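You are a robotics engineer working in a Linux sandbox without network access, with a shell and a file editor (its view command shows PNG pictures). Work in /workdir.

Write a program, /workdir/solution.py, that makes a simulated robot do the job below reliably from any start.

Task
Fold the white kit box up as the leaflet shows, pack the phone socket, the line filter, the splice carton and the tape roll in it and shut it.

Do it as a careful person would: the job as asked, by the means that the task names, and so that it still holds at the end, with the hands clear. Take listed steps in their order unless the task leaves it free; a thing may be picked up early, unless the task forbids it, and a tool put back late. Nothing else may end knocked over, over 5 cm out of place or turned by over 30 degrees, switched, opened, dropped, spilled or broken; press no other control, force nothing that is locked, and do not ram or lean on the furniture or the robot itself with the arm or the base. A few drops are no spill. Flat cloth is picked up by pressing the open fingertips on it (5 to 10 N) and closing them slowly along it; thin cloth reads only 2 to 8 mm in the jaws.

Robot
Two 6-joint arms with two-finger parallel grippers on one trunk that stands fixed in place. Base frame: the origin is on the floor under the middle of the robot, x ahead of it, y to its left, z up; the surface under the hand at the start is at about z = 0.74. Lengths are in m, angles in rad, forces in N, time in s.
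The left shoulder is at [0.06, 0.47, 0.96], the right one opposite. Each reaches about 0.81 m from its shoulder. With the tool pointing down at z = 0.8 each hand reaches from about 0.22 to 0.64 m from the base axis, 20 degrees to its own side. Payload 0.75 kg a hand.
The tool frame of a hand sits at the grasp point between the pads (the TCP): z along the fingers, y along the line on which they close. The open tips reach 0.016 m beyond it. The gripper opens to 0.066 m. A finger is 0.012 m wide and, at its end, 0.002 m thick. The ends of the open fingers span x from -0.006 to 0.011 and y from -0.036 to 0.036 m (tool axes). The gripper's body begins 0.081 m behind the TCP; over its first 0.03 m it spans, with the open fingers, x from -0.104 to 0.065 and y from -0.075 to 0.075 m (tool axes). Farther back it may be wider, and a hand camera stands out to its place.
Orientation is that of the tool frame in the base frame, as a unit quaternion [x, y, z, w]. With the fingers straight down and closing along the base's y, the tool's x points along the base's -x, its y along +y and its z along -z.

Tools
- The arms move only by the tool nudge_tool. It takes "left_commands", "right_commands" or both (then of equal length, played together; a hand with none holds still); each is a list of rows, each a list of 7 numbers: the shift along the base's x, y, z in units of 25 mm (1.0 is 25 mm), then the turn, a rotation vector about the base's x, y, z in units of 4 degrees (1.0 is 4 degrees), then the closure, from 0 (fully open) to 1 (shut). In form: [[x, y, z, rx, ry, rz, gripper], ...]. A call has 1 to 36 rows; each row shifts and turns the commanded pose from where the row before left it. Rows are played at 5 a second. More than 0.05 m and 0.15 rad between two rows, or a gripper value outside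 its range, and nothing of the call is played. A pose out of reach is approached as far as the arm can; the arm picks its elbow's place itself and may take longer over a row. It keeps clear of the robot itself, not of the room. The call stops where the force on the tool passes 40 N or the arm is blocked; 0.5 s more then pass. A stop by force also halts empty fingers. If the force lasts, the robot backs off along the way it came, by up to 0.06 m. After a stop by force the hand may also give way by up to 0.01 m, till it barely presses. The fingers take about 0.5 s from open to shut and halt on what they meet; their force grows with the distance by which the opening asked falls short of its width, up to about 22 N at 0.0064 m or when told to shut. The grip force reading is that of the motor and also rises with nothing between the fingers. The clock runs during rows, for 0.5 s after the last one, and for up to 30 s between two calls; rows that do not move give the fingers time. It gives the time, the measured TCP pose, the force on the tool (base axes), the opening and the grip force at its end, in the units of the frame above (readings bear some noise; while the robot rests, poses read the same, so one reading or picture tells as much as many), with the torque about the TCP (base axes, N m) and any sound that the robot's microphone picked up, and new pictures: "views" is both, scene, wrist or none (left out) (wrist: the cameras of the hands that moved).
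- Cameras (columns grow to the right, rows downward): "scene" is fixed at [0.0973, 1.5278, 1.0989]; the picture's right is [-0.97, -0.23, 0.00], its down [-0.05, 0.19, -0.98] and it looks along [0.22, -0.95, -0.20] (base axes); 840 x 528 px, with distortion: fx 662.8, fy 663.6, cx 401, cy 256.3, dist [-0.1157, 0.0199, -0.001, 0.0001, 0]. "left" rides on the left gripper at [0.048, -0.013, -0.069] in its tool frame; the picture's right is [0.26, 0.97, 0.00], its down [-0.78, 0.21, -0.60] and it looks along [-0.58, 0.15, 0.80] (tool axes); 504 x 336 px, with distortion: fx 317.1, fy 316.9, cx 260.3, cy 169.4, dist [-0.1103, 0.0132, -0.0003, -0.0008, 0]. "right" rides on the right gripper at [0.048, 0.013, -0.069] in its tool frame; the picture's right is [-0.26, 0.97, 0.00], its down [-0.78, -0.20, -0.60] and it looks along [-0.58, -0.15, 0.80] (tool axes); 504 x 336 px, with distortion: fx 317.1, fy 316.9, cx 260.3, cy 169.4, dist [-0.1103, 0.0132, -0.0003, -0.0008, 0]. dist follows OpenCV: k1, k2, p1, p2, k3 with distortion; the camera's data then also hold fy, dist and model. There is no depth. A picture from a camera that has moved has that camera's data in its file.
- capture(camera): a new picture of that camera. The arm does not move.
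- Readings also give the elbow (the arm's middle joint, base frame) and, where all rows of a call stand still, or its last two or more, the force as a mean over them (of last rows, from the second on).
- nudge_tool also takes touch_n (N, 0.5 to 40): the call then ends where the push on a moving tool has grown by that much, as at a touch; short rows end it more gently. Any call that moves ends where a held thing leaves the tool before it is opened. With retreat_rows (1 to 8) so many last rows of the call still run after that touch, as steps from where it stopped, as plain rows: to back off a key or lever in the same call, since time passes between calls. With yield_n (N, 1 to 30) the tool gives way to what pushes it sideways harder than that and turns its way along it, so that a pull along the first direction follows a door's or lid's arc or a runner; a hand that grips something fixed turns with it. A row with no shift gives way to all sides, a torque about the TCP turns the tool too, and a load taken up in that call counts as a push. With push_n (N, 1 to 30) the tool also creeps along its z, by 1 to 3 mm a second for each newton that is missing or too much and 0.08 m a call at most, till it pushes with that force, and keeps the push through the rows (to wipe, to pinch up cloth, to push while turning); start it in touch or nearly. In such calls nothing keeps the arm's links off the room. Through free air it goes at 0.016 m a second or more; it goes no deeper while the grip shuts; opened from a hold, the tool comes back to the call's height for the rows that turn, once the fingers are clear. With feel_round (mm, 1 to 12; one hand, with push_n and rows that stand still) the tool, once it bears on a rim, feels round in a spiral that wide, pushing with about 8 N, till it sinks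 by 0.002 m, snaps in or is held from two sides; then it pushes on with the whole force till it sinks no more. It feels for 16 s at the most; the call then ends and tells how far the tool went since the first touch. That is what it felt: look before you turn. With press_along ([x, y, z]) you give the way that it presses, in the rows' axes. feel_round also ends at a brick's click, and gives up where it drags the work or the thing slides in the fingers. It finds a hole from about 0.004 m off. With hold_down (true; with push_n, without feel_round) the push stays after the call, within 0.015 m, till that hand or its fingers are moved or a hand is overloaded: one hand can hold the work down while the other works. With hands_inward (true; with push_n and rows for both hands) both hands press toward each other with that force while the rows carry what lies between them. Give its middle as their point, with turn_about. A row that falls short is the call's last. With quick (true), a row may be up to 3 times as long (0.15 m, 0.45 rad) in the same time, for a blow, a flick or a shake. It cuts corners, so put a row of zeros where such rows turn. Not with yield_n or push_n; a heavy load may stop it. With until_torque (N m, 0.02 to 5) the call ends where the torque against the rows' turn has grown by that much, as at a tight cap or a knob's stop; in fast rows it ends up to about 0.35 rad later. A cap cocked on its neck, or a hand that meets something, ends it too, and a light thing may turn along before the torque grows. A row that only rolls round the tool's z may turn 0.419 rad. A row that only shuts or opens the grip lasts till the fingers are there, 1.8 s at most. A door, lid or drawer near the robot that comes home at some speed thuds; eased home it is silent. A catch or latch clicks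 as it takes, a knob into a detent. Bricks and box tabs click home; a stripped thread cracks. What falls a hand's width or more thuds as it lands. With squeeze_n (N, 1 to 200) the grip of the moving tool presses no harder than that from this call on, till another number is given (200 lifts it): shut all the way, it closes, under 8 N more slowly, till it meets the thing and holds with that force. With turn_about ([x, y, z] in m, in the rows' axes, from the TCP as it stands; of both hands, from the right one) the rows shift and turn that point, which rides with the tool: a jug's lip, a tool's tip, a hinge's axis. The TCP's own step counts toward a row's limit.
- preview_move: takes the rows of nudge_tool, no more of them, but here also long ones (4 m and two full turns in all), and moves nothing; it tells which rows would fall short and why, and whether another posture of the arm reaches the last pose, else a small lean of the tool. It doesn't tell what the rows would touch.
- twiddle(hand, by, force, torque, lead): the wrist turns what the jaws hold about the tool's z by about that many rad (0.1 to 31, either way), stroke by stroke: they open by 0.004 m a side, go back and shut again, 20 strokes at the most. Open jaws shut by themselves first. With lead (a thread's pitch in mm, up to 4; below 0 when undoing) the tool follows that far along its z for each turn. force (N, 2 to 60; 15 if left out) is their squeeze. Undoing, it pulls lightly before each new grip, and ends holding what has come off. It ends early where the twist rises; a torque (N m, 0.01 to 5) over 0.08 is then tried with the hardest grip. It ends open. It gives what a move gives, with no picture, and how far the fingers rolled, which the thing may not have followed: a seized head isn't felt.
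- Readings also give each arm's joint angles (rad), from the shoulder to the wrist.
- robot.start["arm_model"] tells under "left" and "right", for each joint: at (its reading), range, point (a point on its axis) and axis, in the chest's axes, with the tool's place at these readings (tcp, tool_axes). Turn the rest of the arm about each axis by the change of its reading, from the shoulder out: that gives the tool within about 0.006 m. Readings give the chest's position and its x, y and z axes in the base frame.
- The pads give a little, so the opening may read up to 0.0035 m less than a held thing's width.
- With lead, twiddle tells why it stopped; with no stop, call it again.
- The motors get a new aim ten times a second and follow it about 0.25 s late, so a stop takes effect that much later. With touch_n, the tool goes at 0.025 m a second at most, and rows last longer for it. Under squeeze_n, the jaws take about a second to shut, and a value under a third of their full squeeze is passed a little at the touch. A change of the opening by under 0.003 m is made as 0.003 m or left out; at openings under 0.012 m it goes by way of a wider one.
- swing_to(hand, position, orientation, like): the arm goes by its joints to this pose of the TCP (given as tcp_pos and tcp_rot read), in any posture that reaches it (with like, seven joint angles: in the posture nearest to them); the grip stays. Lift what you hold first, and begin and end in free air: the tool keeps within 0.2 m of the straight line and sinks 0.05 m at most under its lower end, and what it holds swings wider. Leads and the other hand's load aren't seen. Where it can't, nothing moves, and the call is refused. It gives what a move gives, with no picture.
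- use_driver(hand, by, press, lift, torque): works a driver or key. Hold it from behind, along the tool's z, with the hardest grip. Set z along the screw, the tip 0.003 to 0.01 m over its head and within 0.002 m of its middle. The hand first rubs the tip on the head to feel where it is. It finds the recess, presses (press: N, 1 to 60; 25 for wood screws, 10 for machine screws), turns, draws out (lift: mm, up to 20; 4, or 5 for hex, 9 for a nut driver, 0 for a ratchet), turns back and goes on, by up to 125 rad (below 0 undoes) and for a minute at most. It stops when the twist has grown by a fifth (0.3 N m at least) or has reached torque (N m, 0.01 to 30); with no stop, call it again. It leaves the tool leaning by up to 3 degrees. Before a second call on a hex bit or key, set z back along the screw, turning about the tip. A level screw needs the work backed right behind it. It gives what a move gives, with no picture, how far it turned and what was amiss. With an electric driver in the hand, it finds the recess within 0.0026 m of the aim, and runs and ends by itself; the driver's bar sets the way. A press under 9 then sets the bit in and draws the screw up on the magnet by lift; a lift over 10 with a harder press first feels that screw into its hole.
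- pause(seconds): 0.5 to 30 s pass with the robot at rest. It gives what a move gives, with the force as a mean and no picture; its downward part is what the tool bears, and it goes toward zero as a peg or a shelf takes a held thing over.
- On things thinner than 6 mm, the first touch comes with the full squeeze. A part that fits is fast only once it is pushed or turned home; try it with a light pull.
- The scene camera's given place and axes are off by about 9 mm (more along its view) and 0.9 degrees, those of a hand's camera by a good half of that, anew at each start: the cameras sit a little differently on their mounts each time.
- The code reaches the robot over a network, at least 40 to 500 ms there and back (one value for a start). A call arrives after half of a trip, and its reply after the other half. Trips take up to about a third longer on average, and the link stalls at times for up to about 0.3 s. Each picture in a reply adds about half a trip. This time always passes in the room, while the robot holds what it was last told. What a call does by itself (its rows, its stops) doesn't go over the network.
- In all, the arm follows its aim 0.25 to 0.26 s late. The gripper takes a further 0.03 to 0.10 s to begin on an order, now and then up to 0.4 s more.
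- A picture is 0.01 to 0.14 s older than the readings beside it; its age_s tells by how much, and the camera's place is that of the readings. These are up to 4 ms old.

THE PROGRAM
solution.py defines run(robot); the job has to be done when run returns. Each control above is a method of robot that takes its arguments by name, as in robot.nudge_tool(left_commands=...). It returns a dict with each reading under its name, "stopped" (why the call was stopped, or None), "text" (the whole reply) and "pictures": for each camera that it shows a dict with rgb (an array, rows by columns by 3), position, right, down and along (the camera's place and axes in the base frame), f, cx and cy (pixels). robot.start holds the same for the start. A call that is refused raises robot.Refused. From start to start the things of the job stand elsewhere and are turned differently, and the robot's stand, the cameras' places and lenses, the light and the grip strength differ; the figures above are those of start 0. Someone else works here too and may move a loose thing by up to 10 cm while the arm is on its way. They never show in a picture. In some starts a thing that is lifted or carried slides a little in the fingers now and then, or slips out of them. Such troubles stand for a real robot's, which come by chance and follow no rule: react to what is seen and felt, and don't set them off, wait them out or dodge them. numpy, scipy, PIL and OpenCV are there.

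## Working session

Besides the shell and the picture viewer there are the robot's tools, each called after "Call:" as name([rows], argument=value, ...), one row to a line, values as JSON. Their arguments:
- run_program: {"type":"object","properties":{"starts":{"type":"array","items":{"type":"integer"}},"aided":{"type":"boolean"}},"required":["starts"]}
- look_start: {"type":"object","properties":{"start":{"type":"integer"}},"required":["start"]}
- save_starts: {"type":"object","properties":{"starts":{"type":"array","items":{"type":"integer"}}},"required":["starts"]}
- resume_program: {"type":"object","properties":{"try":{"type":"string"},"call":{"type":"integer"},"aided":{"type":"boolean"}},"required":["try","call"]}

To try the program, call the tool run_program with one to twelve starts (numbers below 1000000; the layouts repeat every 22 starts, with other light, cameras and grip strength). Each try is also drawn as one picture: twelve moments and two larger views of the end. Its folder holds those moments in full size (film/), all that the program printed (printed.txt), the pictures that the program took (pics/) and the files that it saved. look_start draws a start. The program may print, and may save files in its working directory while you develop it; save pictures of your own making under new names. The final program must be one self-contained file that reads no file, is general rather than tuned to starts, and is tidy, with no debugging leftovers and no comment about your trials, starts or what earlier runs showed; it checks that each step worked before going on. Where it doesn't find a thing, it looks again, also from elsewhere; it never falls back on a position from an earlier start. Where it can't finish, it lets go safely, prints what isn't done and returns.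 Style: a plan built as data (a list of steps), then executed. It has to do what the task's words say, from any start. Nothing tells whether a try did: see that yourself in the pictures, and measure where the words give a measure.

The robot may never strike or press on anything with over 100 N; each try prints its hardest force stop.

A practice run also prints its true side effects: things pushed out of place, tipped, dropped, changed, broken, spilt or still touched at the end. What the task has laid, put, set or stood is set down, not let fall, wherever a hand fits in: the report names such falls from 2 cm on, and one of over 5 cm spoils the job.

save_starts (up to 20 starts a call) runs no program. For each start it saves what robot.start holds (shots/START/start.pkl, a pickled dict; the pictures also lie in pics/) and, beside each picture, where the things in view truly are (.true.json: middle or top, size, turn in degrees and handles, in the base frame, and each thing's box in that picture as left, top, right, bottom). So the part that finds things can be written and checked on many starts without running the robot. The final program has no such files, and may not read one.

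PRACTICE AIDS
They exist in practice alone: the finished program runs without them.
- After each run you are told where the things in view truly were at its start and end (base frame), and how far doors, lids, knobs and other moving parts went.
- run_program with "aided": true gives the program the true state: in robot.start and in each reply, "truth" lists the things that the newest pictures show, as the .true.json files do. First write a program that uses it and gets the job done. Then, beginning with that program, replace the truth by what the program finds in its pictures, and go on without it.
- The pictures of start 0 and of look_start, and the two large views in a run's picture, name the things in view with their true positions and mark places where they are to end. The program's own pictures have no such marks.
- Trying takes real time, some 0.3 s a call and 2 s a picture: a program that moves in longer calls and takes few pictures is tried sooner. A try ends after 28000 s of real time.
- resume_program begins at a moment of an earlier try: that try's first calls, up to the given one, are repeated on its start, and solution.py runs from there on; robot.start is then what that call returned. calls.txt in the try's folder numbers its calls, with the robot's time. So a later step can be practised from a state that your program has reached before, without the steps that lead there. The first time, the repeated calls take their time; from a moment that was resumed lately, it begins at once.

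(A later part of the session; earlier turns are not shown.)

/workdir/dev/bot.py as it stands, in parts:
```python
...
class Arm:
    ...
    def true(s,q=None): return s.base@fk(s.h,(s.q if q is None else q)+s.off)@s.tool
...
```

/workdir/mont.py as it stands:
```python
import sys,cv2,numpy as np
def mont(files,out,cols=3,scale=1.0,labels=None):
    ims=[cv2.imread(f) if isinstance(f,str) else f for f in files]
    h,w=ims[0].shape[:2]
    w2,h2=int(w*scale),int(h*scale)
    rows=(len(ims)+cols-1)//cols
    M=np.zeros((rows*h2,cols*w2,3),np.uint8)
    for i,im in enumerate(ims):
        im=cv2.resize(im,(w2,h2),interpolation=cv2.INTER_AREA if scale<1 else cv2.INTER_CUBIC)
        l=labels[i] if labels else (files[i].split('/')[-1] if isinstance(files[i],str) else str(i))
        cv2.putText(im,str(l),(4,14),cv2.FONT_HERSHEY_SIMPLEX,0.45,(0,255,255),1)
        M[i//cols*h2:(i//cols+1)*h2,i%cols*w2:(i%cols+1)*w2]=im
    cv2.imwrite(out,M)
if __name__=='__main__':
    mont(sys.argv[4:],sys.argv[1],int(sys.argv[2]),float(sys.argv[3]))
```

```bash
cd /workdir && cat src/d_strokes.py && cat src/z_dev.py && cat src/x2.py
```

```text
# ---------------------------------------------------------------- creasing

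# Where on its crease each panel is worked (box axes), and how far the panel reaches from there.
CREASES = {"left side": ((-91, 10), 51.9), "right side": ((91, 10), 51.9), "inner wall": ((0, -149), 53.1),
           "left lid wing": ((-87.5, 255), 45.1), "right lid wing": ((87.5, 255), 45.1), "lid flap": ((0, 328.7), 44.7),
           "front wall": ((0, -94.5), 56)}
KEPT, ELASTIC = .587, 12.4    # a fold springs back to KEPT * (its largest angle - ELASTIC)


def rest_after(angle):
    return max(0, KEPT * (angle - ELASTIC))


class Crease:
    """Strokes of one hand that fold a panel up from the bench.

    The inner fingertip, the anchor, holds the card down beside the crease. The outer finger takes
    the panel's edge, and the hand rolls about the anchor.
    """
    variant = dict(plant=-1.4, s0=6, s1=5, n=20, h=3, stages=(13, 23))

    def __init__(self, job, arm, name, top=45):
        self.job, self.rig, self.arm, self.name, self.top = job, job.rig, arm, name, top
        self.length, self.inset = CREASES[name][1], 10
        self.refer()

        def merit(way):
            self.sense, self.pitch = way
            poses = [self.pose(0, 60, 75)] + [self.pose(roll, 60) for roll in np.linspace(0, top, 7)]
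            room = arm.room(poses)
            spin = abs(arm.joints_for(poses[0])[5] - arm.q[5]) if room > 0 else 0
            return min(room, .28) - .003 * (abs(self.pitch) + spin) - .005 * (self.pitch > 0)
        self.sense, self.pitch = max(((s, p) for s in (1, -1) for p in (0, -12, 12, -20, 20)), key=merit)
        self.press = np.interp(norm((self.hinge - arm.shoulder)[:2]), [250, 450], [11, 14])

    def refer(self):
        frame = self.job.box.frame
        self.hinge, self.outward = carry(frame, [*CREASES[self.name][0], 0]), frame[:3, :3] @ PANELS[self.name].outward

    def angle(self):
        angles = self.job.box.angles
        return angles[self.name] + angles["wall top"] * (self.name == "inner wall")

    def anchor_point(self, width):
        return TIP - [TIP_WIDTH / 2 * np.sign(self.pitch), self.sense * (width / 2 + TIP_THICKNESS), 0]

    def pose(self, roll, width, up=0, out=0):
        c, s = cosd(roll), sind(roll)
        R = tool_axes(self.outward * s - EZ * c, self.sense * (self.outward * c + EZ * s)) @ turn(EY, self.pitch)
        anchor = self.hinge - self.outward * (self.inset + TIP_THICKNESS - out) + EZ * (up + .5)
        return pose(anchor - R @ self.anchor_point(width), R)

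    def measured_inset(self):
        return (self.hinge - carry(self.arm.true_pose(), self.anchor_point(self.arm.opening))) @ self.outward - TIP_THICKNESS

    def gap(self, inset, angle, roll):
        """The opening at which the outer finger holds the panel at this angle."""
        if angle - roll <= 90:
            return inset * cosd(roll) + self.length * cosd(angle - roll) + CARD / 2 * sind(angle - roll)
        return (inset * sind(angle) + CARD) / sind(angle - roll)

    def move(self, *vias, **options):
        return self.rig.move(self.arm, *vias, **options)

    def approach(self):
        self.refer()
        self.rig.travel(self.arm, self.pose(0, OPEN, 75), OPEN, squeeze_n=FULL_SQUEEZE)

    def seat(self, inset, roll, width, press, out=0):
        self.inset = inset
        self.move(Via(self.pose(roll, width, 4, out), width), Via(), squeeze_n=FULL_SQUEEZE)
        self.rig.settle(self.arm, 1.2)
        self.move(Via(self.pose(roll, width), rows=1), Via(force=-EZ * press, rows=2))

    def lift(self):
        """Take the panel by its edge and roll it up. Returns the angle at which it will rest."""
        rest, L, v = self.angle(), self.length, self.variant
        flat, reach = rest < 4, self.length * cosd(rest)
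        seated = min(OPEN - reach - 3.2, 22)
        width, plant = seated + reach + 3, v['plant'] if flat else 1
        force = lambda roll: -EZ * np.interp(roll, [15, 40], [v['n'], self.press]) - self.outward * v['h']
        self.seat(seated, plant, width, v['n'])
        self.move(Via(self.pose(plant, width - 3), width - 10, force(0), 2), Via(rows=4), squeeze_n=5)
        self.sh('close')
        inset = np.clip(self.arm.opening - reach, 1, seated + 4)
        self.inset = np.clip(self.measured_inset(), seated - 3, seated + 1)
        angle_at = lambda roll: roll + np.degrees(np.arcsin(np.clip(sind(rest) + inset * sind(roll) / L, 0, 1)))
        rolls = np.r_[0, 1, 2.5, 4.5, 7, 10, 13, 16:self.top - 1:3.5, self.top] if flat else np.r_[3, 6:self.top - 1:4, self.top]
        slack = 0
        width_at = lambda roll: self.gap(inset, angle_at(roll), roll) + slack
        for stage in np.split(rolls, np.searchsorted(rolls, np.array(v['stages'] if flat else ()) + .1)):
            done = self.move(*[Via(self.pose(roll, width_at(roll)), width_at(roll) - 8, force(roll), 1) for roll in stage],
                             squeeze_n=v['s0'] if flat and stage[-1] < 25 else v['s1'], may_stop=True)
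            error = self.arm.opening - width_at(stage[-1])
            self.sh(f'roll {stage[-1]} e{error:.1f}')
            slack += error
            if not done or self.arm.squeeze < 1.5:
                break
        self.release()

    def release(self):
        """Ease the anchor, let the panel spring back and rise clear of it."""
        T, width = self.arm.true_pose(), self.arm.opening
        aside = T[:3, 1] * self.sense * (OPEN - width) / 2
        self.move(Via(force=-EZ * 6, rows=1), Via(pose(aside / 2) @ T, width + 1, rows=1), Via(pose(aside) @ T, (width + OPEN) / 2, rows=1),
                  Via(pose(aside + EZ * 3) @ T, OPEN, EZ * 0, 1), pose(aside + EZ * 15 + self.outward * 8) @ T, self.pose(0, OPEN, 70), squeeze_n=FULL_SQUEEZE)
        self.sh('back')

    def pinch(self):
        """Push a panel that stands well up past the upright, pinch it and lean it inward."""
        reach = self.length * cosd(self.angle())
        inset = min(OPEN - reach - 5, 16)
        self.seat(inset, 1, inset + reach + 5, .8 * self.press)
        self.move(*[Via(self.pose(1, w - 3), w, rows=1) for w in np.r_[inset + reach:inset:-6, inset]], Via())
        self.sh('slide')
        if self.arm.opening > inset + 6:
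            self.move(Via(self.pose(2, OPEN, 4), OPEN, EZ * 0, 2))
            return False
        self.inset = np.clip(self.measured_inset(), inset - 5, inset + 2)
        width = .7 * self.inset + 1
        self.move(Via(self.pose(self.top, width), width, -EZ * 10, 9), Via())
        self.sh('finish')
        self.move(Via(self.pose(0, inset + 2), inset + 2, -EZ * 7, 6), Via(self.pose(0, inset + 20), inset + 14, rows=2),
                  Via(self.pose(0, inset + 24, 5), inset + 26, EZ * 0, 1), self.pose(0, inset + 24, 70))
        self.sh('up')
        return True

    def overfold(self, goal=176):
        """With the anchor beyond the panel's reach, draw a standing panel down onto its neighbour."""
        rest, L = self.angle(), self.length
        self.inset = inset = min(L + 4, OPEN - L * max(cosd(rest), 0) - 2)
        self.move(Via(self.pose(8, OPEN, L + 15, 9), OPEN))
        self.seat(inset, 8, OPEN, self.press, 9)
        vias, last = [], OPEN
        for angle in np.linspace(rest, goal, 12):
            roll = np.interp(angle, [rest, 100, 140, 176], [8, 30, 30, 16])
            width = self.gap(inset, angle, roll)
            vias.append(Via(self.pose(roll, width), (width + last) / 2, rows=1))
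            last = width
        self.move(*vias, Via(width=width, rows=2))
        self.sh(f'over {width:.1f}')
        self.move(Via(self.pose(24, 30), width, -EZ * 8, 1), Via(self.pose(24, 48), 40, rows=2), Via(self.pose(12, OPEN), 60, rows=3),
                  Via(None, OPEN, EZ * 0, 1), self.pose(8, OPEN, 8, 9), self.pose(0, OPEN, L + 20, 9))
        self.sh('up')

    def sh(self, tag):
        show(self.job, f'  {tag} d{self.measured_inset():.1f}', self.arm, only=self.name)


import os, pickle, time, traceback
OUT = open('out.txt', 'w')
_m = re.search(r'(\d+)_start(\d+)', os.getcwd())
RUN, START = (int(_m[1]), int(_m[2])) if _m else (0, int(os.environ.get('START', 14)))
def say(*a): print(*a, file=OUT, flush=True)
def r1(v, n=1): return np.round(np.asarray(v, float), n).tolist()
AB = {'left side':'LS','right side':'RS','left front ear':'LFE','right front ear':'RFE','left back ear':'LBE','right back ear':'RBE','front wall':'FW','wall top':'WT','inner wall':'IW','back wall':'BW','lid':'LID','left lid wing':'LW','right lid wing':'RW','lid flap':'FL'}
class Log:
    def __init__(s, robot):
        s.r = robot; s.start = robot.start; s.Refused = robot.Refused; s.log = [('start', {}, dict(robot.start, pictures=dict(robot.start.get('pictures', {}))))]; s.truth = {}; s.take(robot.start)
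    def take(s, r):
        if 'truth' in r: s.truth = {t['name'].replace('white kit box ', '').replace('white kit box', 'box'): t for t in r['truth']}
    def __getattr__(s, n):
        f = getattr(s.r, n)
        def g(**k):
            r = f(**k); s.log.append((n, k, dict(r, pictures=dict(r.get('pictures') or {})))); s.take(r)
            if n == 'nudge_tool':
                x = [l for l in r['text'].split('\n') if l and not l.startswith(('left_', 'right_', 'time', 'chest', 'left joints', 'right joints', 'stops so', 'picture')) and '.png' not in l]
                if x: say('   !', len(s.log) - 1, ' '.join(x)[:150])
            return r
        return g
def true_box(job):
    th = job.rig.robot.truth
    if 'box' not in th: return None
    b = th['box']; flat = lambda *n: all(k in th and abs(th[k]['now']) < 2 for k in n)
    ref = {'left side': (-91, 0), 'right side': (91, 0), 'front wall': (0, -94.5), 'back wall': (0, 94.6)}
    if flat('front wall'): ref['wall top'] = (0, -146.6)
    if flat('back wall'): ref['lid'] = (0, 146.7)
    a = np.array([(0, 0)] + [v for k, v in ref.items() if k in th]); c = np.array([b['centre'][:2]] + [th[k]['pivot'][:2] for k in ref if k in th]) * 1000
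    yaw = np.degrees(np.angle((((c - c.mean(0)) @ [1, 1j]) * ((a - a.mean(0)) @ [1, -1j])).sum())) if len(a) > 2 else b['yaw']
    return Box(*(c.mean(0) - turn(EZ, yaw)[:2, :2] @ a.mean(0)), yaw, {k: th[k]['now'] if k in th and k != 'floor' else job.box.angles[k] for k in PANELS})
def show(job, tag, *arms, only=None):
    th = job.rig.robot.truth; t = f"{tag} c{len(job.rig.robot.log)-1} t{job.rig.reply['time_s']:.0f}"; B = inv(job.box.frame)
    for a in arms: t += f" {a.name[0]}{'' if only else str([round(v) for v in carry(B @ a.true_pose(), TIP)]).replace(' ', '')} w{a.opening:.1f} g{a.squeeze:.0f} F{norm(a.felt):.0f}"
    b = true_box(job)
    if b and hasattr(job, 'D'):
        E = B @ job.D @ b.frame; t += f" | {E[0,3]:.1f},{E[1,3]:.1f},{heading(E):.1f}" + (f" z{th['box']['centre'][2]*1000-741:.0f} tilt{th['box']['tilt']}" if th['box']['tilt'] > 1 else '')
    say(t, ' '.join(f"{v}{th[k]['now']:.0f}" for k, v in AB.items() if k in th and (abs(th[k]['now']) > 1.5 if not only else k == only or only == 'inner wall' and k in ('wall top', 'front wall'))))
def cheat(job):
    b = true_box(job)
    if b is None: return say('box unseen')
    E = job.D @ b.frame; job.box = Box(E[0, 3], E[1, 3], heading(E), b.angles)
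def start(robot, run, park=True):
    job = Job(robot)
    if os.environ.get('FAKE'): job.box = Box(**vars(robot.r.box)); job.D = np.eye(4); job.cameras[job.left].hidden = job.cameras[job.right].hidden = np.zeros((336, 504), np.uint8); job.cameras[job.left].tints = job.cameras[job.right].tints = (.96, .55)
    else: restore(job, f'/workdir/runs/{run:03d}_start{START}/cal.pkl')
    if park:
        job.rig.swing(job.right, job.parking(job.right)); job.rig.swing(job.left, job.parking(job.left)); robot.capture(camera='scene')
    return job
def fresh_cal(robot):
    job = Job(robot); job.find_blank()
    for h, n in (('left', 13), ('right', 8)):
        job.calibrate(h, n); c = job.cameras[job.rig.arms[h]]; say(h, len(c.views), r1(c.misfits, 0))
    b = true_box(job); job.D = job.box.frame @ inv(b.frame); keep(job, 'cal.pkl'); robot.capture(camera='scene'); return job
def keep(job, name):
    pickle.dump(dict(box=vars(job.box), D=getattr(job, 'D', None), cams={a.name: (c.values, c.mount, c.tints, c.hidden) for a, c in job.cameras.items()}), open(name, 'wb'))
def restore(job, name):
    d = pickle.load(open(name, 'rb')); job.box = Box(**d['box'])
    if d['D'] is not None: job.D = d['D']
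    for a, c in job.cameras.items():
        v, c.mount, c.tints, c.hidden = d['cams'][a.name]; c.adopt(v)
def run(robot):
    L = Log(robot); t = time.time()
    try: main(L)
    except Exception: say(traceback.format_exc()[-900:])
    finally: pickle.dump(L.log, open('log.pkl', 'wb')); say('real', round(time.time() - t), 'sim', L.log[-1][2].get('time_s'))
V=[dict(plant=-1.4,s0=7,s1=5,n=20,h=3,stages=(23,)),dict(plant=-1.2,s0=7,s1=5,n=22,h=0,stages=(4.5,13,23))]
def main(robot):
    job=start(robot,33); k=START//2
    say(robot.preview_move(left_commands=[[0]*7])['text'][:300])
    for name in ('left side','right side','left lid wing','right lid wing','lid flap'):
        cheat(job); c=Crease(job,job.left,name); k+=1; c.variant=V[k%2]; say('#',name,k%2,c.sense,c.pitch,round(c.press))
        try:
            for i in range(2):
                cheat(job); c.approach(); c.lift(); cheat(job)
                if c.angle()>10: break
        except Trouble as e: say(e); c.move(pose(EZ*50-EX*20)@job.left.true_pose())
```

```bash
cd /workdir && cat src/b_vision.py && cat src/c_setup.py && cat fake.py && cat last2.sh last.sh && ls && ls runs | tail -8
```

```text
# ---------------------------------------------------------------- the box

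# Box axes: origin in the middle of the floor's inner face, x to the right side, y to the lid.
CARD, CARD_TOP = 1.6, 741.6
Panel = namedtuple("Panel", "parent hinge outward outline")


def both_halves(half):
    half = np.array(half, float)
    return np.r_[half, half[::-1] * [-1, 1]]


def box_panels():
    panels = {
        "floor": Panel(None, None, None, both_halves([(91, -94.5), (91, 94.6)])),
        "front wall": Panel("floor", -94.5, -EY, both_halves([(91, -146.6), (91, -94.5)])),
        "wall top": Panel("front wall", -146.6, -EY, both_halves([(88.5, -151.4), (91, -146.6)])),
        "inner wall": Panel("wall top", -151.4, -EY, both_halves(
            [(32.7, -202.1), (35, -204.1), (66.5, -204.1), (68.2, -202.1), (85.5, -202.1), (88.5, -151.4)])),
        "back wall": Panel("floor", 94.6, EY, both_halves([(91, 94.6), (91, 146.7)])),
        "lid": Panel("back wall", 146.7, EY, both_halves([(87.5, 146.7), (87.5, 328.7)])),
        "lid flap": Panel("lid", 328.7, EY, both_halves([(83.5, 328.7), (71.7, 373.4)])),
    }
    for side, s in (("right", 1), ("left", -1)):
        mirrored = lambda points: (np.array(points, float) * [s, 1])[::s]
        panels[f"{side} side"] = Panel("floor", 91 * s, EX * s, mirrored([(91, -92.1), (142.9, -92.1), (142.9, 92.1), (91, 92.1)]))
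        panels[f"{side} front ear"] = Panel(f"{side} side", -92.1, -EY, mirrored(
            [(92.8, -92.1), (92.8, -152.5), (131.2, -152.5), (141.4, -132.6), (141.4, -92.1)]))
        panels[f"{side} back ear"] = Panel(f"{side} side", 92.1, EY, mirrored(
            [(92.8, 92.1), (141.5, 92.1), (141.5, 128.4), (131.5, 148.4), (92.8, 148.4)]))
        panels[f"{side} lid wing"] = Panel("lid", 87.5 * s, EX * s, mirrored(
            [(87.5, 150.6), (100.3, 154.4), (113.2, 166.8), (123.2, 182.2), (132.6, 200.5), (132.6, 306.2), (87.5, 324.2)]))
    return panels


PANELS = box_panels()


def rim_samples(outline, spacing=4):
    """Points along a panel's edges, with the direction that leads off the panel."""
    points, outward = [], []
    for a, b in zip(outline, np.roll(outline, -1, 0)):
        length = norm(b - a)
        if length > 7:
            along, n = (b - a) / length, max(1, int((length - 4) / spacing))
            points += [[*(a + along * (2 + (k + .5) * (length - 4) / n)), 0] for k in range(n)]
            outward += [[along[1], -along[0], 0]] * n
    return np.reshape(points, (-1, 3)), np.reshape(outward, (-1, 3))


RIMS = {name: rim_samples(panel.outline) for name, panel in PANELS.items()}


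class Box:
    """Where the box lies and how far each panel is folded."""

    def __init__(self, x, y, yaw, angles=None):
        self.x, self.y, self.yaw = x, y, yaw
        self.angles = dict(angles or dict.fromkeys(PANELS, 0.))

    def but(self, dx=0, dy=0, dyaw=0, angles=()):
        return Box(self.x + dx, self.y + dy, self.yaw + dyaw, {**self.angles, **dict(angles)})

    @property
    def frame(self):
        return pose([self.x, self.y, CARD_TOP], about_z(np.radians(self.yaw)))

    def placements(self):
        """For each panel, the pose that takes points of the flat blank to the base frame."""
        placed = {"floor": self.frame}
        for name, panel in list(PANELS.items())[1:]:
            placed[name] = placed[panel.parent]
            if self.angles[name]:
                pivot = np.abs(panel.outward) * panel.hinge - EZ * CARD / 2
                R = turn(np.cross(panel.outward, EZ), self.angles[name])
                placed[name] = placed[name] @ pose(pivot - R @ pivot, R)
        return placed

    def rim(self, eye):
        """The edges of the faces that are turned to the eye: points, outward directions, panel names."""
        points, outward, names = [], [], []
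        for name, T in self.placements().items():
            p, d = RIMS[name]
            from_behind = carry(inv(T), eye)[2] < 0
            points.append(carry(T, p - EZ * CARD * from_behind))
            outward.append(d @ T[:3, :3].T)
            names += [name] * len(p)
        return np.concatenate(points), np.concatenate(outward), np.array(names)

    def covers(self, eye, points, margin=1.2):
        """Whether card lies on the lines of sight through these points."""
        covered = np.zeros(len(points), bool)
        for name, T in self.placements().items():
            e, p = carry(inv(T), eye), carry(inv(T), points)
            reach = e[2] / np.where(np.abs(e[2] - p[:, 2]) < 1e-6, 1e-6, e[2] - p[:, 2])
            hit = e[:2] + (p[:, :2] - e[:2]) * reach[:, None]
            hull = cv2.convexHull(PANELS[name].outline.astype(np.float32))[:, 0]
            inside = reach > 0
            for a, b in zip(hull, np.roll(hull, -1, 0)):
                inside &= (hit - a) @ unit([b[1] - a[1], a[0] - b[0]]) < margin
            covered |= inside
        return covered


# ---------------------------------------------------------------- pictures

class Picture:
    """A hand camera's picture, the pose from which it was taken, and how card-like each pixel is."""

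    def __init__(self, shot, arm):
        self.rgb, self.q = np.asarray(shot["rgb"]), arm.q.copy()
        self.focal, self.centre = np.array([shot["f"], shot.get("fy", shot["f"])]), np.array([shot["cx"], shot["cy"]])
        self.dist = np.array(shot.get("dist", np.zeros(5)), float)
        axes = Rotation.from_matrix(np.array([shot["right"], shot["down"], shot["along"]]).T).as_matrix()
        self.pose = pose(np.array(shot["position"]) * 1000, axes)
        self.mount = inv(arm.reported) @ self.pose
        self.smooth = cv2.GaussianBlur(self.rgb.astype(np.float32), (0, 0), .7)
        red, _, blue = cv2.split(cv2.GaussianBlur(self.smooth, (0, 0), .8) + 1)
        self.dark = cv2.dilate((np.maximum(red, blue) < 70).astype(np.uint8), np.ones((7, 7), np.uint8))
        self.tint, self.blue = blue / red, np.ascontiguousarray(self.smooth[..., 2])

    def judge(self, card_tint, bench_tint):
        self.card = np.clip((self.tint - bench_tint) / (card_tint - bench_tint) * 2 - .5, 0, 1).astype(np.float32)
        self.card[self.smooth.max(2) < 60] = 0
        self.paleness = (self.blue - bench_tint * self.smooth[..., 0]).astype(np.float32)

    def project(self, points, T=None):
        T = self.pose if T is None else T
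        c = (points - T[:3, 3]) @ T[:3, :3]
        xy = c[..., :2] / np.maximum(c[..., 2:], 1)
        x, y, k = xy[..., 0], xy[..., 1], self.dist
        r2 = np.minimum(x * x + y * y, 2.5)
        radial = 1 + k[0] * r2 + k[1] * r2 * r2
        bent = np.stack([x * radial + 2 * k[2] * x * y + k[3] * (r2 + 2 * x * x),
                         y * radial + k[2] * (r2 + 2 * y * y) + 2 * k[3] * x * y], -1)
        return bent * self.focal + self.centre

    def shows(self, pixels, border=4):
        size = np.array(self.rgb.shape[1::-1])
        return ((pixels > border) & (pixels < size - 1 - border)).all(-1)


def sample(image, pixels, outside=None):
    flat = np.float32(np.clip(pixels, -1e4, 1e4)).reshape(len(pixels), -1, 2)
    border = dict(borderMode=cv2.BORDER_REPLICATE) if outside is None else dict(borderValue=outside)
    return cv2.remap(image, flat, None, cv2.INTER_LINEAR, **border).reshape(pixels.shape[:-1])


def find_edges(image, pixels, normals, reach, contrast):
    """The strongest fall in brightness along each normal: where it is, and whether there is one."""
    steps = np.arange(-reach - 1.5, reach + 1.6, .5)
    values = sample(image, pixels[:, None] + normals[:, None] * steps[:, None])
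    fall = values[:, :-4] - values[:, 4:]
    i, each = np.clip(fall.argmax(1), 1, fall.shape[1] - 2), np.arange(len(fall))
    a, b, c = fall[each, i - 1], fall[each, i], fall[each, i + 1]
    offset = steps[i + 2] + .5 * np.clip(.5 * (a - c) / (a - 2 * b + c - 1e-6), -1, 1)
    return pixels + normals * offset[:, None], (b > contrast) & (b >= a) & (b >= c)


def image_normals(picture, points, along, outward, T=None):
    pixels = picture.project(points, T)
    d = picture.project(points + along, T) - pixels
    normals = d[:, ::-1] * [1, -1] / (norm(d, axis=1, keepdims=True) + 1e-9)
    return pixels, normals * np.sign(((picture.project(points + outward, T) - pixels) * normals).sum(1))[:, None]


def silhouette(picture, box, T=None):
    """The rim points that stand against the background: indices, points, pixels, normals, panel names."""
    eye = (picture.pose if T is None else T)[:3, 3]
    points, outward, names = box.rim(eye)
    placed = box.placements()
    along = np.cross([placed[name][:3, 2] for name in names], outward)
    pixels, normals = image_normals(picture, points, along, outward, T)
    aside = np.cross(along, points - eye)
    aside *= (np.sign((aside * outward).sum(1)) / (norm(aside, axis=1) + 1e-9))[:, None]
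    keep = np.flatnonzero(~box.covers(eye, points + 3 * aside))
    return keep, points[keep], pixels[keep], normals[keep], names[keep]


def search_box(picture, box, shift, spin, stride, leave_out=()):
    """Slide and turn the box's outline over the picture; the best place and its score."""
    _, points, _, normals, names = silhouette(picture, box)
    chosen = np.flatnonzero(~np.isin(names, leave_out))[::3]
    points, normals = points[chosen], normals[chosen]
    pixel_stride = stride * picture.focal[0] / (picture.pose[2, 3] - CARD_TOP) * .8
    blurred = cv2.GaussianBlur(picture.card, (0, 0), pixel_stride / 2)
    grid = np.arange(-shift, shift + 1e-6, stride)
    shifts = np.array([(x, y, 0) for x in grid for y in grid])
    middle = box.frame[:3, 3] + box.frame[:3, 1] * 80
    best = (-np.inf, box)
    for angle in np.linspace(-spin, spin, 2 * int(spin * 2.2 / stride) + 1):
        R = turn(EZ, angle)
        turned = (points - middle) @ R.T + middle
        tilt = -angle if picture.pose[2, 2] < 0 else angle
        across = normals @ turn(EZ, tilt)[:2, :2].T * pixel_stride
        pixels = picture.project(turned + shifts[:, None])
        score = ((sample(blurred, pixels - across) - sample(blurred, pixels + across)) * picture.shows(pixels)).sum(1)
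        k = score.argmax()
        if score[k] > best[0]:
            origin = R @ (box.frame[:3, 3] - middle) + middle + shifts[k]
            best = (score[k], Box(*origin[:2], box.yaw + angle, box.angles))
    return best[1], best[0]


def match_edges(picture, image, pixels, normals, reach, contrast):
    seen = picture.shows(pixels)
    found, good = find_edges(image, pixels, normals, reach, contrast)
    return found, seen & good & picture.shows(found) & (sample(picture.hidden, found) == 0)


# ---------------------------------------------------------------- calibration

# Three edges of a finger (tool axes, y from its inner face), each with a point beside it on the finger.
FINGER_EDGES = np.array([[(8.11, 2.16, 15.26), (16.07, 19.76, -25)], [(8.11, 0, 15.26), (-1.64, 0, 15.26)],
                         [(-1.64, 0, 15.26), (-16.43, 4.04, -25)]])
# Spreads of the joint offsets and of the errors of the camera's mount, the arm's base and the tool.
SPREADS = np.r_[.015, .015, .015, .06, .04, .05, [5] * 3, [.007] * 3, [8] * 3, [.012] * 3, .4, .4, .8, [.001] * 3]


def finger_samples():
    points, along, outward = [], [], []
    for s in (1, -1):
        for (a, b), ts in zip(FINGER_EDGES, (np.linspace(.08, 1, 10), np.linspace(.15, .85, 6), np.linspace(.08, 1, 10))):
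            for t in ts:
                p = a + (b - a) * t
                points.append((p + EY * OPEN / 2) * [1, s, 1])
                along.append(unit(b - a) * [1, s, 1])
                outward.append(unit(p - [0, 3, -5]) * [1, s, 1])
    return np.array(points), np.array(along), np.array(outward)


class Camera:
    """A hand's camera. Its pictures of the flat blank and of the fingers calibrate it and its arm."""

    def __init__(self, rig, arm):
        self.rig, self.arm = rig, arm
        self.values, self.views, self.fingers = np.zeros(24), [], None
        self.mount = Picture(rig.robot.start["pictures"][arm.name], arm).mount
        self.tints, self.hidden = None, None

    def pose_at(self, q, values=None):
        offsets, mount, base, tool = (self.values if values is None else values).reshape(4, 6)
        return twist(base) @ self.arm.forward(q + offsets) @ twist(tool) @ twist(mount) @ self.mount

    def take(self):
        """The picture of the last move, or a new one."""
        name = self.arm.name
        shot = self.rig.reply.get("pictures", {}).pop(name, None) or self.rig.robot.capture(camera=name)["pictures"][name]
        picture = Picture(shot, self.arm)
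        picture.pose = self.pose_at(picture.q)
        picture.hidden = picture.dark if self.hidden is None else self.hidden
        picture.judge(*(self.tints or self.guess_tints(picture)))
        return picture

    @staticmethod
    def guess_tints(picture):
        tints = picture.tint[picture.smooth[..., 0] >= np.percentile(picture.smooth[..., 0], 40)]
        card, bench = np.percentile(tints, [97, 25])
        return (card, bench) if card > 1.25 * bench else (1.6 * bench, bench)

    def aim(self, target, distance, R):
        """The tool pose with these axes from which the camera sees the target in its middle."""
        T = pose(R=R) @ self.mount
        return pose(np.asarray(target) - T[:3, 2] * distance - T[:3, 3], R)

    def add_view(self, picture, box, slack):
        """Fit the camera's pose to the flat blank's outline. Returns whether it fits."""
        T = box.frame @ inv(search_box(picture, box, slack, slack / 6, max(3, slack / 10))[0].frame) @ picture.pose
        for reach in (16, 12, 8, 5, 3, 2):
            _, points, pixels, normals, _ = silhouette(picture, box, T)
            found, good = match_edges(picture, picture.blue if reach < 8 else picture.paleness, pixels, normals, reach, 14)
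            if good.sum() < 60:
                return False
            errors = lambda x: ((picture.project(points[good], T @ twist(x)) - found[good]) * normals[good]).sum(1)
            fit = least_squares(lambda x: np.r_[errors(x), x[:3] / 50, x[3:] * 5], np.zeros(6),
                                loss="cauchy", f_scale=reach / 4, x_scale=[1] * 3 + [.003] * 3)
            T = T @ twist(fit.x)
        expected = (picture.shows(pixels) & (sample(picture.hidden, pixels) == 0)).sum()
        if (np.abs(fit.fun[:-6]) < .7).sum() < max(50, .65 * expected):
            return False
        weight = np.linalg.cholesky(fit.jac.T @ fit.jac).T
        self.views.append((picture, inv(box.frame) @ T, weight))
        inner, outer = (np.median(sample(picture.tint, pixels[good] + s * normals[good])) for s in (-6, 6))
        self.tints = (inner, outer) if self.tints is None else tuple(.7 * np.array(self.tints) + .3 * np.array([inner, outer]))
        return True

    def find_fingers(self):
        """Against the brightest background of all views, find the fingers' edges and mask them."""
        picture = self.views[0][0]
        red = np.sort([view[0].smooth[..., 0] for view in self.views], 0)[-2]
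        self.hidden = cv2.dilate((red < .55 * np.median(red)).astype(np.uint8), np.ones((9, 9), np.uint8))
        points, along, outward = finger_samples()
        x = np.zeros(6)
        for reach in (30, 15, 6, 3, 2):
            pixels, normals = image_normals(picture, points, along, outward, twist(x) @ self.mount)
            found, good = find_edges(-red, pixels, normals, reach, 25)
            good &= picture.shows(found)

            def errors(x, p=points[good], f=found[good], n=normals[good]):
                return ((picture.project(p, twist(x) @ self.mount) - f) * n).sum(1)
            x = least_squares(lambda x: np.r_[errors(x), x / SPREADS[6:12] / 4], x, loss="soft_l1",
                              f_scale=reach / 4, x_scale=SPREADS[6:12]).x
        self.fingers = errors

    def adjust(self, box, free_box):
        """Find the errors that explain all views, and with free_box the blank's place too."""
        def errors(x):
            frame = box.but(*x[24:] * free_box).frame
            parts = [x[:24] / SPREADS, x[24:] / 200]
            for picture, seen, weight in self.views:
                D = inv(frame @ seen) @ self.pose_at(picture.q, x[:24])
                parts.append(weight @ np.r_[D[:3, 3], cv2.Rodrigues(D[:3, :3])[0].ravel()] * 1.2)
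            if self.fingers:
                parts.append(self.fingers(x[6:12]) * 3)
            return np.concatenate(parts)
        fit = least_squares(errors, np.r_[self.values, 0, 0, 0], x_scale=np.r_[SPREADS, 10, 10, 1], loss="soft_l1", f_scale=3)
        self.adopt(fit.x[:24])
        self.misfits = norm(fit.fun[27:27 + 6 * len(self.views)].reshape(-1, 6), axis=1)
        box = box.but(*fit.x[24:] * free_box)
        if len(self.views) > 5 and self.misfits.max() > max(12, 4 * np.median(self.misfits)):
            del self.views[self.misfits.argmax()]
            return self.adjust(box, free_box)
        return box

    def adopt(self, values):
        self.values = np.array(values)
        offsets, _, base, tool = self.values.reshape(4, 6)
        self.arm.offsets, self.arm.base, self.arm.tool = offsets, twist(base), twist(tool)

    def plan_views(self, box, count):
        """Poses over the blank that tell most about the errors, in a short order."""
        rng, arm, options = np.random.default_rng(1), self.arm, []
        for _ in range(6000):
            R = turn(EX, rng.uniform(-40, 40)) @ turn(EY, rng.uniform(-35, 35)) @ turn(EZ, rng.uniform(-140, 140)) @ DOWN
            target = carry(box.frame, [rng.uniform(-50, 50), rng.uniform(-150, 270), 0])
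            T = self.aim(target, rng.uniform(230, 400), R)
            x, _, z = T[:3, 3]
            body = T[:3, 3] - 130 * R[:, 2]
            if (R @ self.mount[:3, 2])[2] < -.72 and 270 < x < 490 and 270 < body[0] < 490 and z > 840 and arm.room([T]) > .25:
                q = arm.joints_for(T)
                if abs(q[3]) < 1.3 and abs(q[5]) < 2.6 and len(options) < 120:
                    options.append(q)
        gains = []
        for q in options:
            C = inv(self.pose_at(q))
            moved = [C @ self.pose_at(q, self.values + d) for d in np.diag(SPREADS) * .01]
            J = np.array([np.r_[D[:3, 3] / .5, logr(D[:3, :3]) / .0015] for D in moved]).T * 100
            gains.append(J.T @ J)
        known, chosen = np.eye(24), []
        while len(chosen) < min(count, len(options)):
            k = max(set(range(len(options))) - set(chosen), key=lambda k: np.linalg.slogdet(known + gains[k])[1])
            known = known + gains[k]
            chosen.append(k)
        return sorted((options[k] for k in chosen), key=lambda q: q[5] * np.sign(-arm.q[5] + 1e-9))


DOWN = np.diag([-1., 1, -1])


# ---------------------------------------------------------------- getting ready

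def placed(tips, R):
    return pose(np.asarray(tips, float) - R @ TIP, R)


class Job:
    """The robot, its cameras and what is known of the box."""

    def __init__(self, robot):
        self.rig = Rig(robot)
        self.left, self.right = self.rig.left, self.rig.right
        self.cameras = {arm: Camera(self.rig, arm) for arm in (self.left, self.right)}
        self.box = None

    def parking(self, arm):
        return placed([300, 400 * arm.side, 1000], DOWN)

    def find_blank(self):
        """Look down from high up, and from other places if need be, till the blank's outline fits."""
        camera = self.cameras[self.left]
        self.rig.swing(self.right, self.parking(self.right))
        for k, (x, y, distance) in enumerate([(420, 230, 470), (420, 120, 430), (420, 350, 430), (470, 230, 400)]):
            T = camera.aim([x, y, CARD_TOP], distance, turn(EY, 12) @ turn(EZ, -15) @ DOWN)
            if k:
                self.rig.travel(self.left, T)
            else:
                self.rig.swing(self.left, T)
            picture = camera.take()
            guesses = [search_box(picture, Box(x, y - 60, yaw), 204, 20, 12) for yaw in (-40, 0, 40, 80)]
            box = max(guesses, key=lambda guess: guess[1])[0]
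            if camera.add_view(picture, box, 24):
                self.box = camera.adjust(box, True)
                return
        raise Trouble("the blank is not to be seen")

    def calibrate(self, hand, views):
        arm = self.rig.arms[hand]
        camera, sets_frame = self.cameras[arm], arm is self.left
        for q in camera.plan_views(self.box, views):
            self.rig.play({arm: arm.joint_path(q, OPEN, 840)}, views="wrist")
            if camera.add_view(camera.take(), self.box, 60 if len(camera.views) < 4 else 18):
                self.box = camera.adjust(self.box, sets_frame)
        if len(camera.views) < views / 2:
            raise Trouble(f"the {hand} camera saw the blank too seldom")
        camera.find_fingers()
        self.box = camera.adjust(self.box, sets_frame)
        self.rig.travel(arm, self.parking(arm))
# kinematic dry run with a crude renderer: python3 fake.py START [x y yaw]   (runs solution.py in /tmp)
import sys,os,pickle,gc
os.environ['START']=sys.argv[1]; os.environ['FAKE']='1'; os.chdir('/tmp'); exec(compile(open('/workdir/solution.py').read(),'/workdir/solution.py','exec'))
class Fake:
    Refused=type('Refused',(Exception,),{})
    def __init__(s):
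        s.d=pickle.load(open(f'/workdir/shots/{START%22}/start.pkl','rb')); s.arm={h:Arm(h,s.d) for h in SIDE}; s.q={h:a.q for h,a in s.arm.items()}; s.T={h:a.forward(a.q) for h,a in s.arm.items()}
        s.shot=s.d.pop('pictures'); s.mount={h:Picture(s.shot[h],s.arm[h]).mount for h in SIDE}; s.t=0; s.S={h:200 for h in SIDE}; s.job=None
        import json; t=json.load(open(f'/workdir/shots/{START%22}/pics/000_scene.true.json')); t=t['things'] if isinstance(t,dict) else t
        b=[x for x in t if x['name']=='white kit box'][0]; s.box=Box(b['centre'][0]*1000,b['centre'][1]*1000,b['yaw']); s.start=s.rep(SIDE)
    def world(s):
        s.job=s.job or next((o for o in gc.get_objects() if isinstance(o,Job)),None)
        return s.job.box if s.job and s.job.box and s.job.cameras[s.job.left].hidden is not None else s.box
    def pic(s,h):
        M=s.job.rig.arms[h].true_pose(s.q[h]) if s.job and s.job.cameras[s.job.rig.arms[h]].hidden is not None else s.arm[h].forward(s.q[h]); C=s.arm[h].forward(s.q[h])@s.mount[h]
        d=dict(s.shot[h],position=C[:3,3]/1000,right=C[:3,0],down=C[:3,1],along=C[:3,2]); p=Picture(d,s.arm[h]); im=np.zeros((336*2,504*2,3),np.uint8); im[:]=(200,155,110)
        T=s.job.cameras[s.job.rig.arms[h]].pose_at(s.q[h]) if s.job and s.job.cameras[s.job.rig.arms[h]].hidden is not None else C
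        def poly(P,c,T):
            P=np.concatenate([np.linspace(a,b,12) for a,b in zip(P,np.roll(P,-1,0))]); cv2.fillPoly(im,[np.int32(np.clip(p.project(P,T)*2+.5,-3e3,3e3)*8)],c,cv2.LINE_8,3)
        for n,U in s.world().placements().items(): poly(carry(U,np.c_[PANELS[n].outline,np.zeros(len(PANELS[n].outline))]),(200,198,192),T)
        for k in(1,-1): poly((np.array([(16.07,19.76,-25),(8.11,2.16,15.26),(8.11,0,15.26),(-1.64,0,15.26),(-16.43,4.04,-25)])+EY*33)*[1,k,1],(30,30,30),s.mount[h])
        d['rgb']=np.uint8(cv2.resize(im,(504,336),interpolation=cv2.INTER_AREA)+np.random.normal(0,1.5,(336,504,3))); return d
    def rep(s,pics=()):
        d=dict(s.d,text='',stopped=None,time_s=s.t)
        for h in SIDE: T=s.arm[h].forward(s.q[h]); d[h+'_tcp_pos']=T[:3,3]/1000; d[h+'_tcp_rot']=Rotation.from_matrix(T[:3,:3]).as_quat(); d[h+'_joint angles']=np.insert(s.q[h],2,0)
        d['pictures']={h:s.pic(h) for h in pics}; b=s.world(); P=b.placements()
        d['truth']=[dict(name='white kit box',centre=[b.x/1000,b.y/1000,.741],yaw=b.yaw,tilt=0)]+[dict(name='white kit box '+n,now=b.angles[n],pivot=carry(P[p.parent],np.abs(p.outward)*p.hinge)/1000) for n,p in PANELS.items() if p.parent]
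        return d
    def preview_move(s,**k): return dict(text="")
    def pause(s,seconds): s.t+=seconds; return s.rep()
    def capture(s,camera): return dict(pictures={camera:s.pic(camera)} if camera in SIDE else {})
    def swing_to(s,hand,position,orientation,like): s.q[hand]=np.delete(like,2); s.T[hand]=s.arm[hand].forward(s.q[hand]); s.t+=2; return s.rep()
    def nudge_tool(s,**k):
        moved=[h for h in SIDE if h+'_commands' in k]
        for h in moved:
            a=s.arm[h]; Q=[s.q[h]]; s.S[h]=k.get('squeeze_n',s.S[h]); mine=s.job.rig.arms[h] if s.job else None
            for r in k[h+'_commands']:
                r=np.array(r); T=s.T[h]; s.T[h]=pose(T[:3,3]+r[:3]*25,expr(np.radians(r[3:6]*4))@T[:3,:3]); q=a.inverse(s.T[h],Q[-1]); assert q is not None,'out of reach'; Q.append(q)
                s.d[h+'_opening']=min(.066,0.066*(1-r[6])+.008*(s.S[h]<100)); s.d[h+'_gripper_force']=min(s.S[h],22)
            s.q[h]=mine.aim.copy() if mine else Q[-1]; Q=np.array(Q); v=np.abs(np.diff(Q,axis=0)).max(); m=np.abs(Q[:,4]).min()
            if v>.3 or m<.15 or k.get('quick'): say(f'   ~ {h} n{len(Q)-1} maxstep {v:.2f} min q4 {m:.2f} end {r1(Q[-1],2)}',k.get('quick',''))
        s.t+=.2*len(k[moved[0]+'_commands'])+.8
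        return s.rep(moved if k.get('views') else ())
run(Fake()); print(''.join(l[:170].rstrip()+'\n' for l in open('out.txt')))
# print out.txt of the newest N runs
for d in $(ls -dt runs/* | head -${1:-2} | sort); do echo "== $d"; grep -v '^drag' $d/out.txt | tail -${2:-60}; tail -3 $d/printed.txt; done; date +%T
# usage: last.sh [cam] [cols] [scale] : print out.txt of newest run, montage of its pictures
d=$(ls -dt runs/* | head -1); echo $d; date +%T; cat $d/out.txt; tail -5 $d/printed.txt
python3 - <<P
from mont import *
import glob
f=sorted(x for x in glob.glob('$d/pics/*${1}.png') if '/000_' not in x)
if f: mont([cv2.resize(cv2.imread(x),(504,336)) for x in f],'v/a.png',${2:-4},${3:-0.8},[x.split('/')[-1] for x in f])
P
__pycache__
an1.py
an10.py
an11.py
an12.py
an13.py
an14.py
an15.py
an16.py
an2.py
an20.py
an21.py
an22.py
an23.py
an24.py
an3.py
an4.py
an5.py
an6.py
an7.py
an8.py
an9.py
b.sh
cal.py
dev
fake.py
fit1.pkl
fit_005_start14.pkl
fit_005_start20.pkl
geo.py
last.sh
last2.sh
lay.py
m.sh
mont.py
pics
rp.py
runs
shots
solution.py
src
start0
t1.py
t2.py
v
vis0.py
vis1.py
033_start6
033_start9
034_start14
034_start4
034_start6
035_start14
035_start4
035_start6
```

View /workdir/start0/pics/000_scene.png

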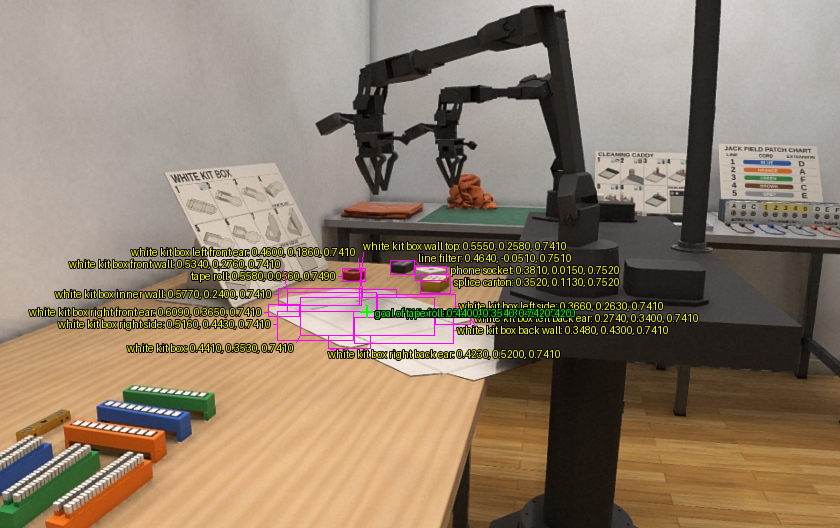

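```bash
cd /workdir && for s in 14 6 4 9; do echo == $s; grep -A12 '# right lid' runs/035_start$s/out.txt | cut -c1-110; done; echo; grep -A12 '# right side' runs/035_start14/out.txt | cut -c1-110
```

```text
== 14
# right lid wing 1 1 12 14
  close d16.1 c46 t87 l w62.0 g4 F26 | 0.0,0.0,0.0 RW0
  roll 4.5 e-0.4 d16.2 c47 t88 l w61.6 g7 F21 | 0.0,0.0,0.0 RW8
  roll 13.0 e-7.9 d16.0 c48 t90 l w53.2 g0 F20 | 0.1,-0.0,-0.2 RW1
  back d16.8 c49 t92 l w66.0 g0 F8 | -0.9,-0.5,-0.2 RW1
  close d14.6 c55 t99 l w59.4 g5 F29 | 0.0,0.0,0.0 RW1
  roll 4.5 e-1.4 d13.8 c56 t101 l w58.0 g10 F18 | 0.0,0.0,0.0 RW9
  roll 13.0 e-0.5 d13.9 c57 t102 l w57.1 g6 F18 | 0.0,0.0,0.0 RW20
  roll 23.0 e-8.1 d13.3 c58 t104 l w48.0 g0 F15 | 0.7,-0.1,0.1 RW4
  back d12.8 c59 t107 l w66.0 g0 F10 | -0.9,-0.3,0.2 RW4
# lid flap 0 1 0 12
  close d16.3 c65 t117 l w64.0 g3 F20 | 0.0,1.4,-0.2 FL0
  roll 23.0 e-4.1 d14.9 c66 t120 l w57.8 g7 F23 | 0.0,1.4,-0.2 FL32
== 6
# right lid wing 1 1 12 13
  close d15.8 c53 t96 l w59.8 g6 F25 | 0.0,0.0,0.0 RW1
  roll 4.5 e-0.2 d15.8 c54 t98 l w59.6 g5 F19 | 0.0,0.0,0.0 RW8
  roll 13.0 e-7.2 d15.8 c55 t100 l w52.0 g0 F15 | 0.0,0.0,0.0 RW0
  back d16.7 c56 t102 l w66.0 g0 F5 | -1.3,-0.6,0.2 RW0
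  close d17.8 c62 t109 l w62.1 g5 F25 | 0.0,-0.0,0.0 RW0
  roll 4.5 e-0.1 d17.7 c63 t111 l w61.9 g8 F17 | 0.0,-0.0,0.0 RW9
  roll 13.0 e-3.2 d17.9 c64 t113 l w58.2 g0 F15 | 0.0,-0.0,0.0 RW3
  back d17.1 c65 t115 l w66.0 g0 F5 | -0.1,-0.1,0.2 RW3
# lid flap 0 1 0 12
  close d17.5 c70 t125 l w62.8 g6 F21 | -0.6,0.8,-0.0 FL0
  roll 23.0 e-1.1 d17.6 c71 t128 l w59.8 g5 F26 | -0.6,0.8,-0.0 FL34
  roll 45.0 e-0.9 d17.9 c72 t130 l w53.8 g4 F26 | -0.6,0.6,0.0 FL64
== 4
# right lid wing 0 1 12 13
  close d16.4 c51 t91 l w61.1 g5 F20 | -1.1,0.6,0.0 RW0
  roll 23.0 e-7.0 d18.7 c52 t95 l w52.5 g0 F17 | -2.8,1.5,0.5 RW6
  back d15.7 c53 t98 l w65.7 g0 F7 | -3.7,1.7,0.5 RW6
  close d19.1 c58 t105 l w64.7 g7 F20 | -0.1,0.0,0.2 RW6
  roll 45 e-5.6 d20.6 c59 t109 l w49.8 g4 F16 | -5.1,-1.8,1.1 RW56
  back d18.5 c60 t113 l w66.0 g0 F6 | -8.1,-3.5,2.4 RW26
# lid flap 1 1 12 11
  close d15.3 c66 t124 l w62.4 g6 F22 | -0.5,2.6,-0.0 FL0
  roll 4.5 e-0.3 d15.0 c67 t126 l w62.0 g4 F16 | -0.5,2.6,-0.0 FL8
  roll 13.0 e-0.4 d15.0 c68 t128 l w61.1 g7 F21 | -0.5,2.6,-0.0 FL20
  roll 23.0 e-0.4 d15.3 c69 t129 l w59.4 g8 F24 | -0.5,2.6,-0.0 FL33
   ! 70 stopped in row 6 (left hand): the held thing left the tool; the commanded pose is now the measured one
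== 9

# right side 1 1 -12 14
  close d10.9 c17 t33 l w63.0 g3 F20 | -0.1,0.3,0.1 RS0
  roll 4.5 e-0.4 d12.3 c18 t35 l w62.6 g7 F22 | -1.3,0.9,0.2 RS6
  roll 13.0 e-0.2 d13.9 c19 t36 l w62.1 g5 F20 | -2.8,2.6,0.4 RS16
  roll 23.0 e-9.8 d13.7 c20 t38 l w51.6 g0 F15 | -3.2,2.8,0.6 RS3
  back d10.6 c21 t40 l w66.0 g0 F17 | -6.2,4.5,0.5 RS3
  close d11.1 c27 t48 l w63.8 g4 F18 | 0.4,0.3,0.0 RS3
  roll 4.5 e-0.4 d13.8 c28 t49 l w63.4 g6 F19 | -2.1,1.6,0.7 RS9
  roll 13.0 e-0.2 d15.0 c29 t50 l w62.8 g4 F20 | -3.3,2.2,0.9 RS19
  roll 23.0 e-0.3 d15.2 c30 t52 l w61.6 g6 F17 | -3.4,2.6,0.8 RS32
  roll 45.0 e-6.2 d7.0 c31 t55 l w52.2 g2 F12 | -3.9,2.6,0.9 RS52
  back d12.5 c32 t59 l w65.8 g0 F18 | -9.2,3.9,0.7 RS22
# left lid wing 0 -1 0 11grep: runs/035_start9/out.txt: No such file or directory
```

```bash
cd /workdir
cat lay.py; ls v | head -30; python3 -c "
import json
t=json.load(open('shots/7/pics/000_scene.true.json')); t=t['things'] if isinstance(t,dict) else t
for x in t:
    if 'kit box ' not in x['name']: print(x)
"
```

```text
import json,pickle,glob
exec(open('src/a_motion.py').read()+open('src/b_vision.py').read())
from mont import mont
ims=[]
for s in range(22):
    d=pickle.load(open(f'shots/{s}/start.pkl','rb')); T={}
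    for f in glob.glob(f'shots/{s}/pics/*.true.json'):
        t=json.load(open(f)); t=t['things'] if isinstance(t,dict) else t
        T.update({x['name']:x for x in t})
    p=Picture(d['pictures']['scene'],Arm('left',d))
    k=4.; ys=np.arange(800,-450,-k); xs=np.arange(950,50,-k); G=np.stack([*np.meshgrid(xs,ys,indexing='ij'),np.full((len(xs),len(ys)),740.)],-1)
    px=p.project(G); im=cv2.remap(p.rgb[...,::-1].copy(),px.astype(np.float32),None,cv2.INTER_LINEAR)
    P=lambda q:np.int32(np.c_[(800-q[:,1])/k,(950-q[:,0])/k])
    b=T['white kit box']; B=Box(b['centre'][0]*1000,b['centre'][1]*1000,b['yaw'])
    for n,U in B.placements().items(): cv2.polylines(im,[P(carry(U,np.c_[PANELS[n].outline,np.zeros(len(PANELS[n].outline))]))],True,(255,0,0),1)
    for n in('phone socket','line filter','splice carton','tape roll'):
        if n in T: cv2.circle(im,tuple(map(int,P(np.array([T[n]['centre']])*1000)[0])),8,(0,255,0),1)
    for y in(470,-470): cv2.circle(im,tuple(map(int,P(np.array([[60,y]]))[0])),150,(0,0,255),1)
    ims.append(im)
mont(ims,'v/a.png',5,1,list(range(22)))
a.png
b.png
c.png
{'name': 'white kit box', 'centre': [0.514, 0.222, 0.741], 'size': [0.182, 0.189, 0.002], 'yaw': -15.0, 'tilt': 0, 'foot_top_z': [0.74, 0.742], 'box': [296, 254, 466, 332]}
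{'name': 'phone socket', 'centre': [0.405, -0.055, 0.752], 'size': [0.055, 0.055, 0.024], 'yaw': -1.0, 'tilt': 0, 'foot_top_z': [0.74, 0.764], 'box': [477, 218, 513, 242]}
{'name': 'line filter', 'centre': [0.351, 0.026, 0.751], 'size': [0.06, 0.04, 0.022], 'yaw': -33.0, 'tilt': 0, 'foot_top_z': [0.74, 0.762], 'box': [495, 239, 535, 265]}
{'name': 'splice carton', 'centre': [0.514, -0.051, 0.752], 'size': [0.07, 0.045, 0.025], 'yaw': -98.0, 'tilt': 0, 'foot_top_z': [0.74, 0.765], 'box': [419, 210, 457, 238]}
{'name': 'tape roll', 'centre': [0.598, -0.104, 0.749], 'size': [0.054, 0.054, 0.019], 'yaw': 145.0, 'tilt': 0, 'foot_top_z': [0.74, 0.759], 'box': [395, 203, 421, 220]}
```

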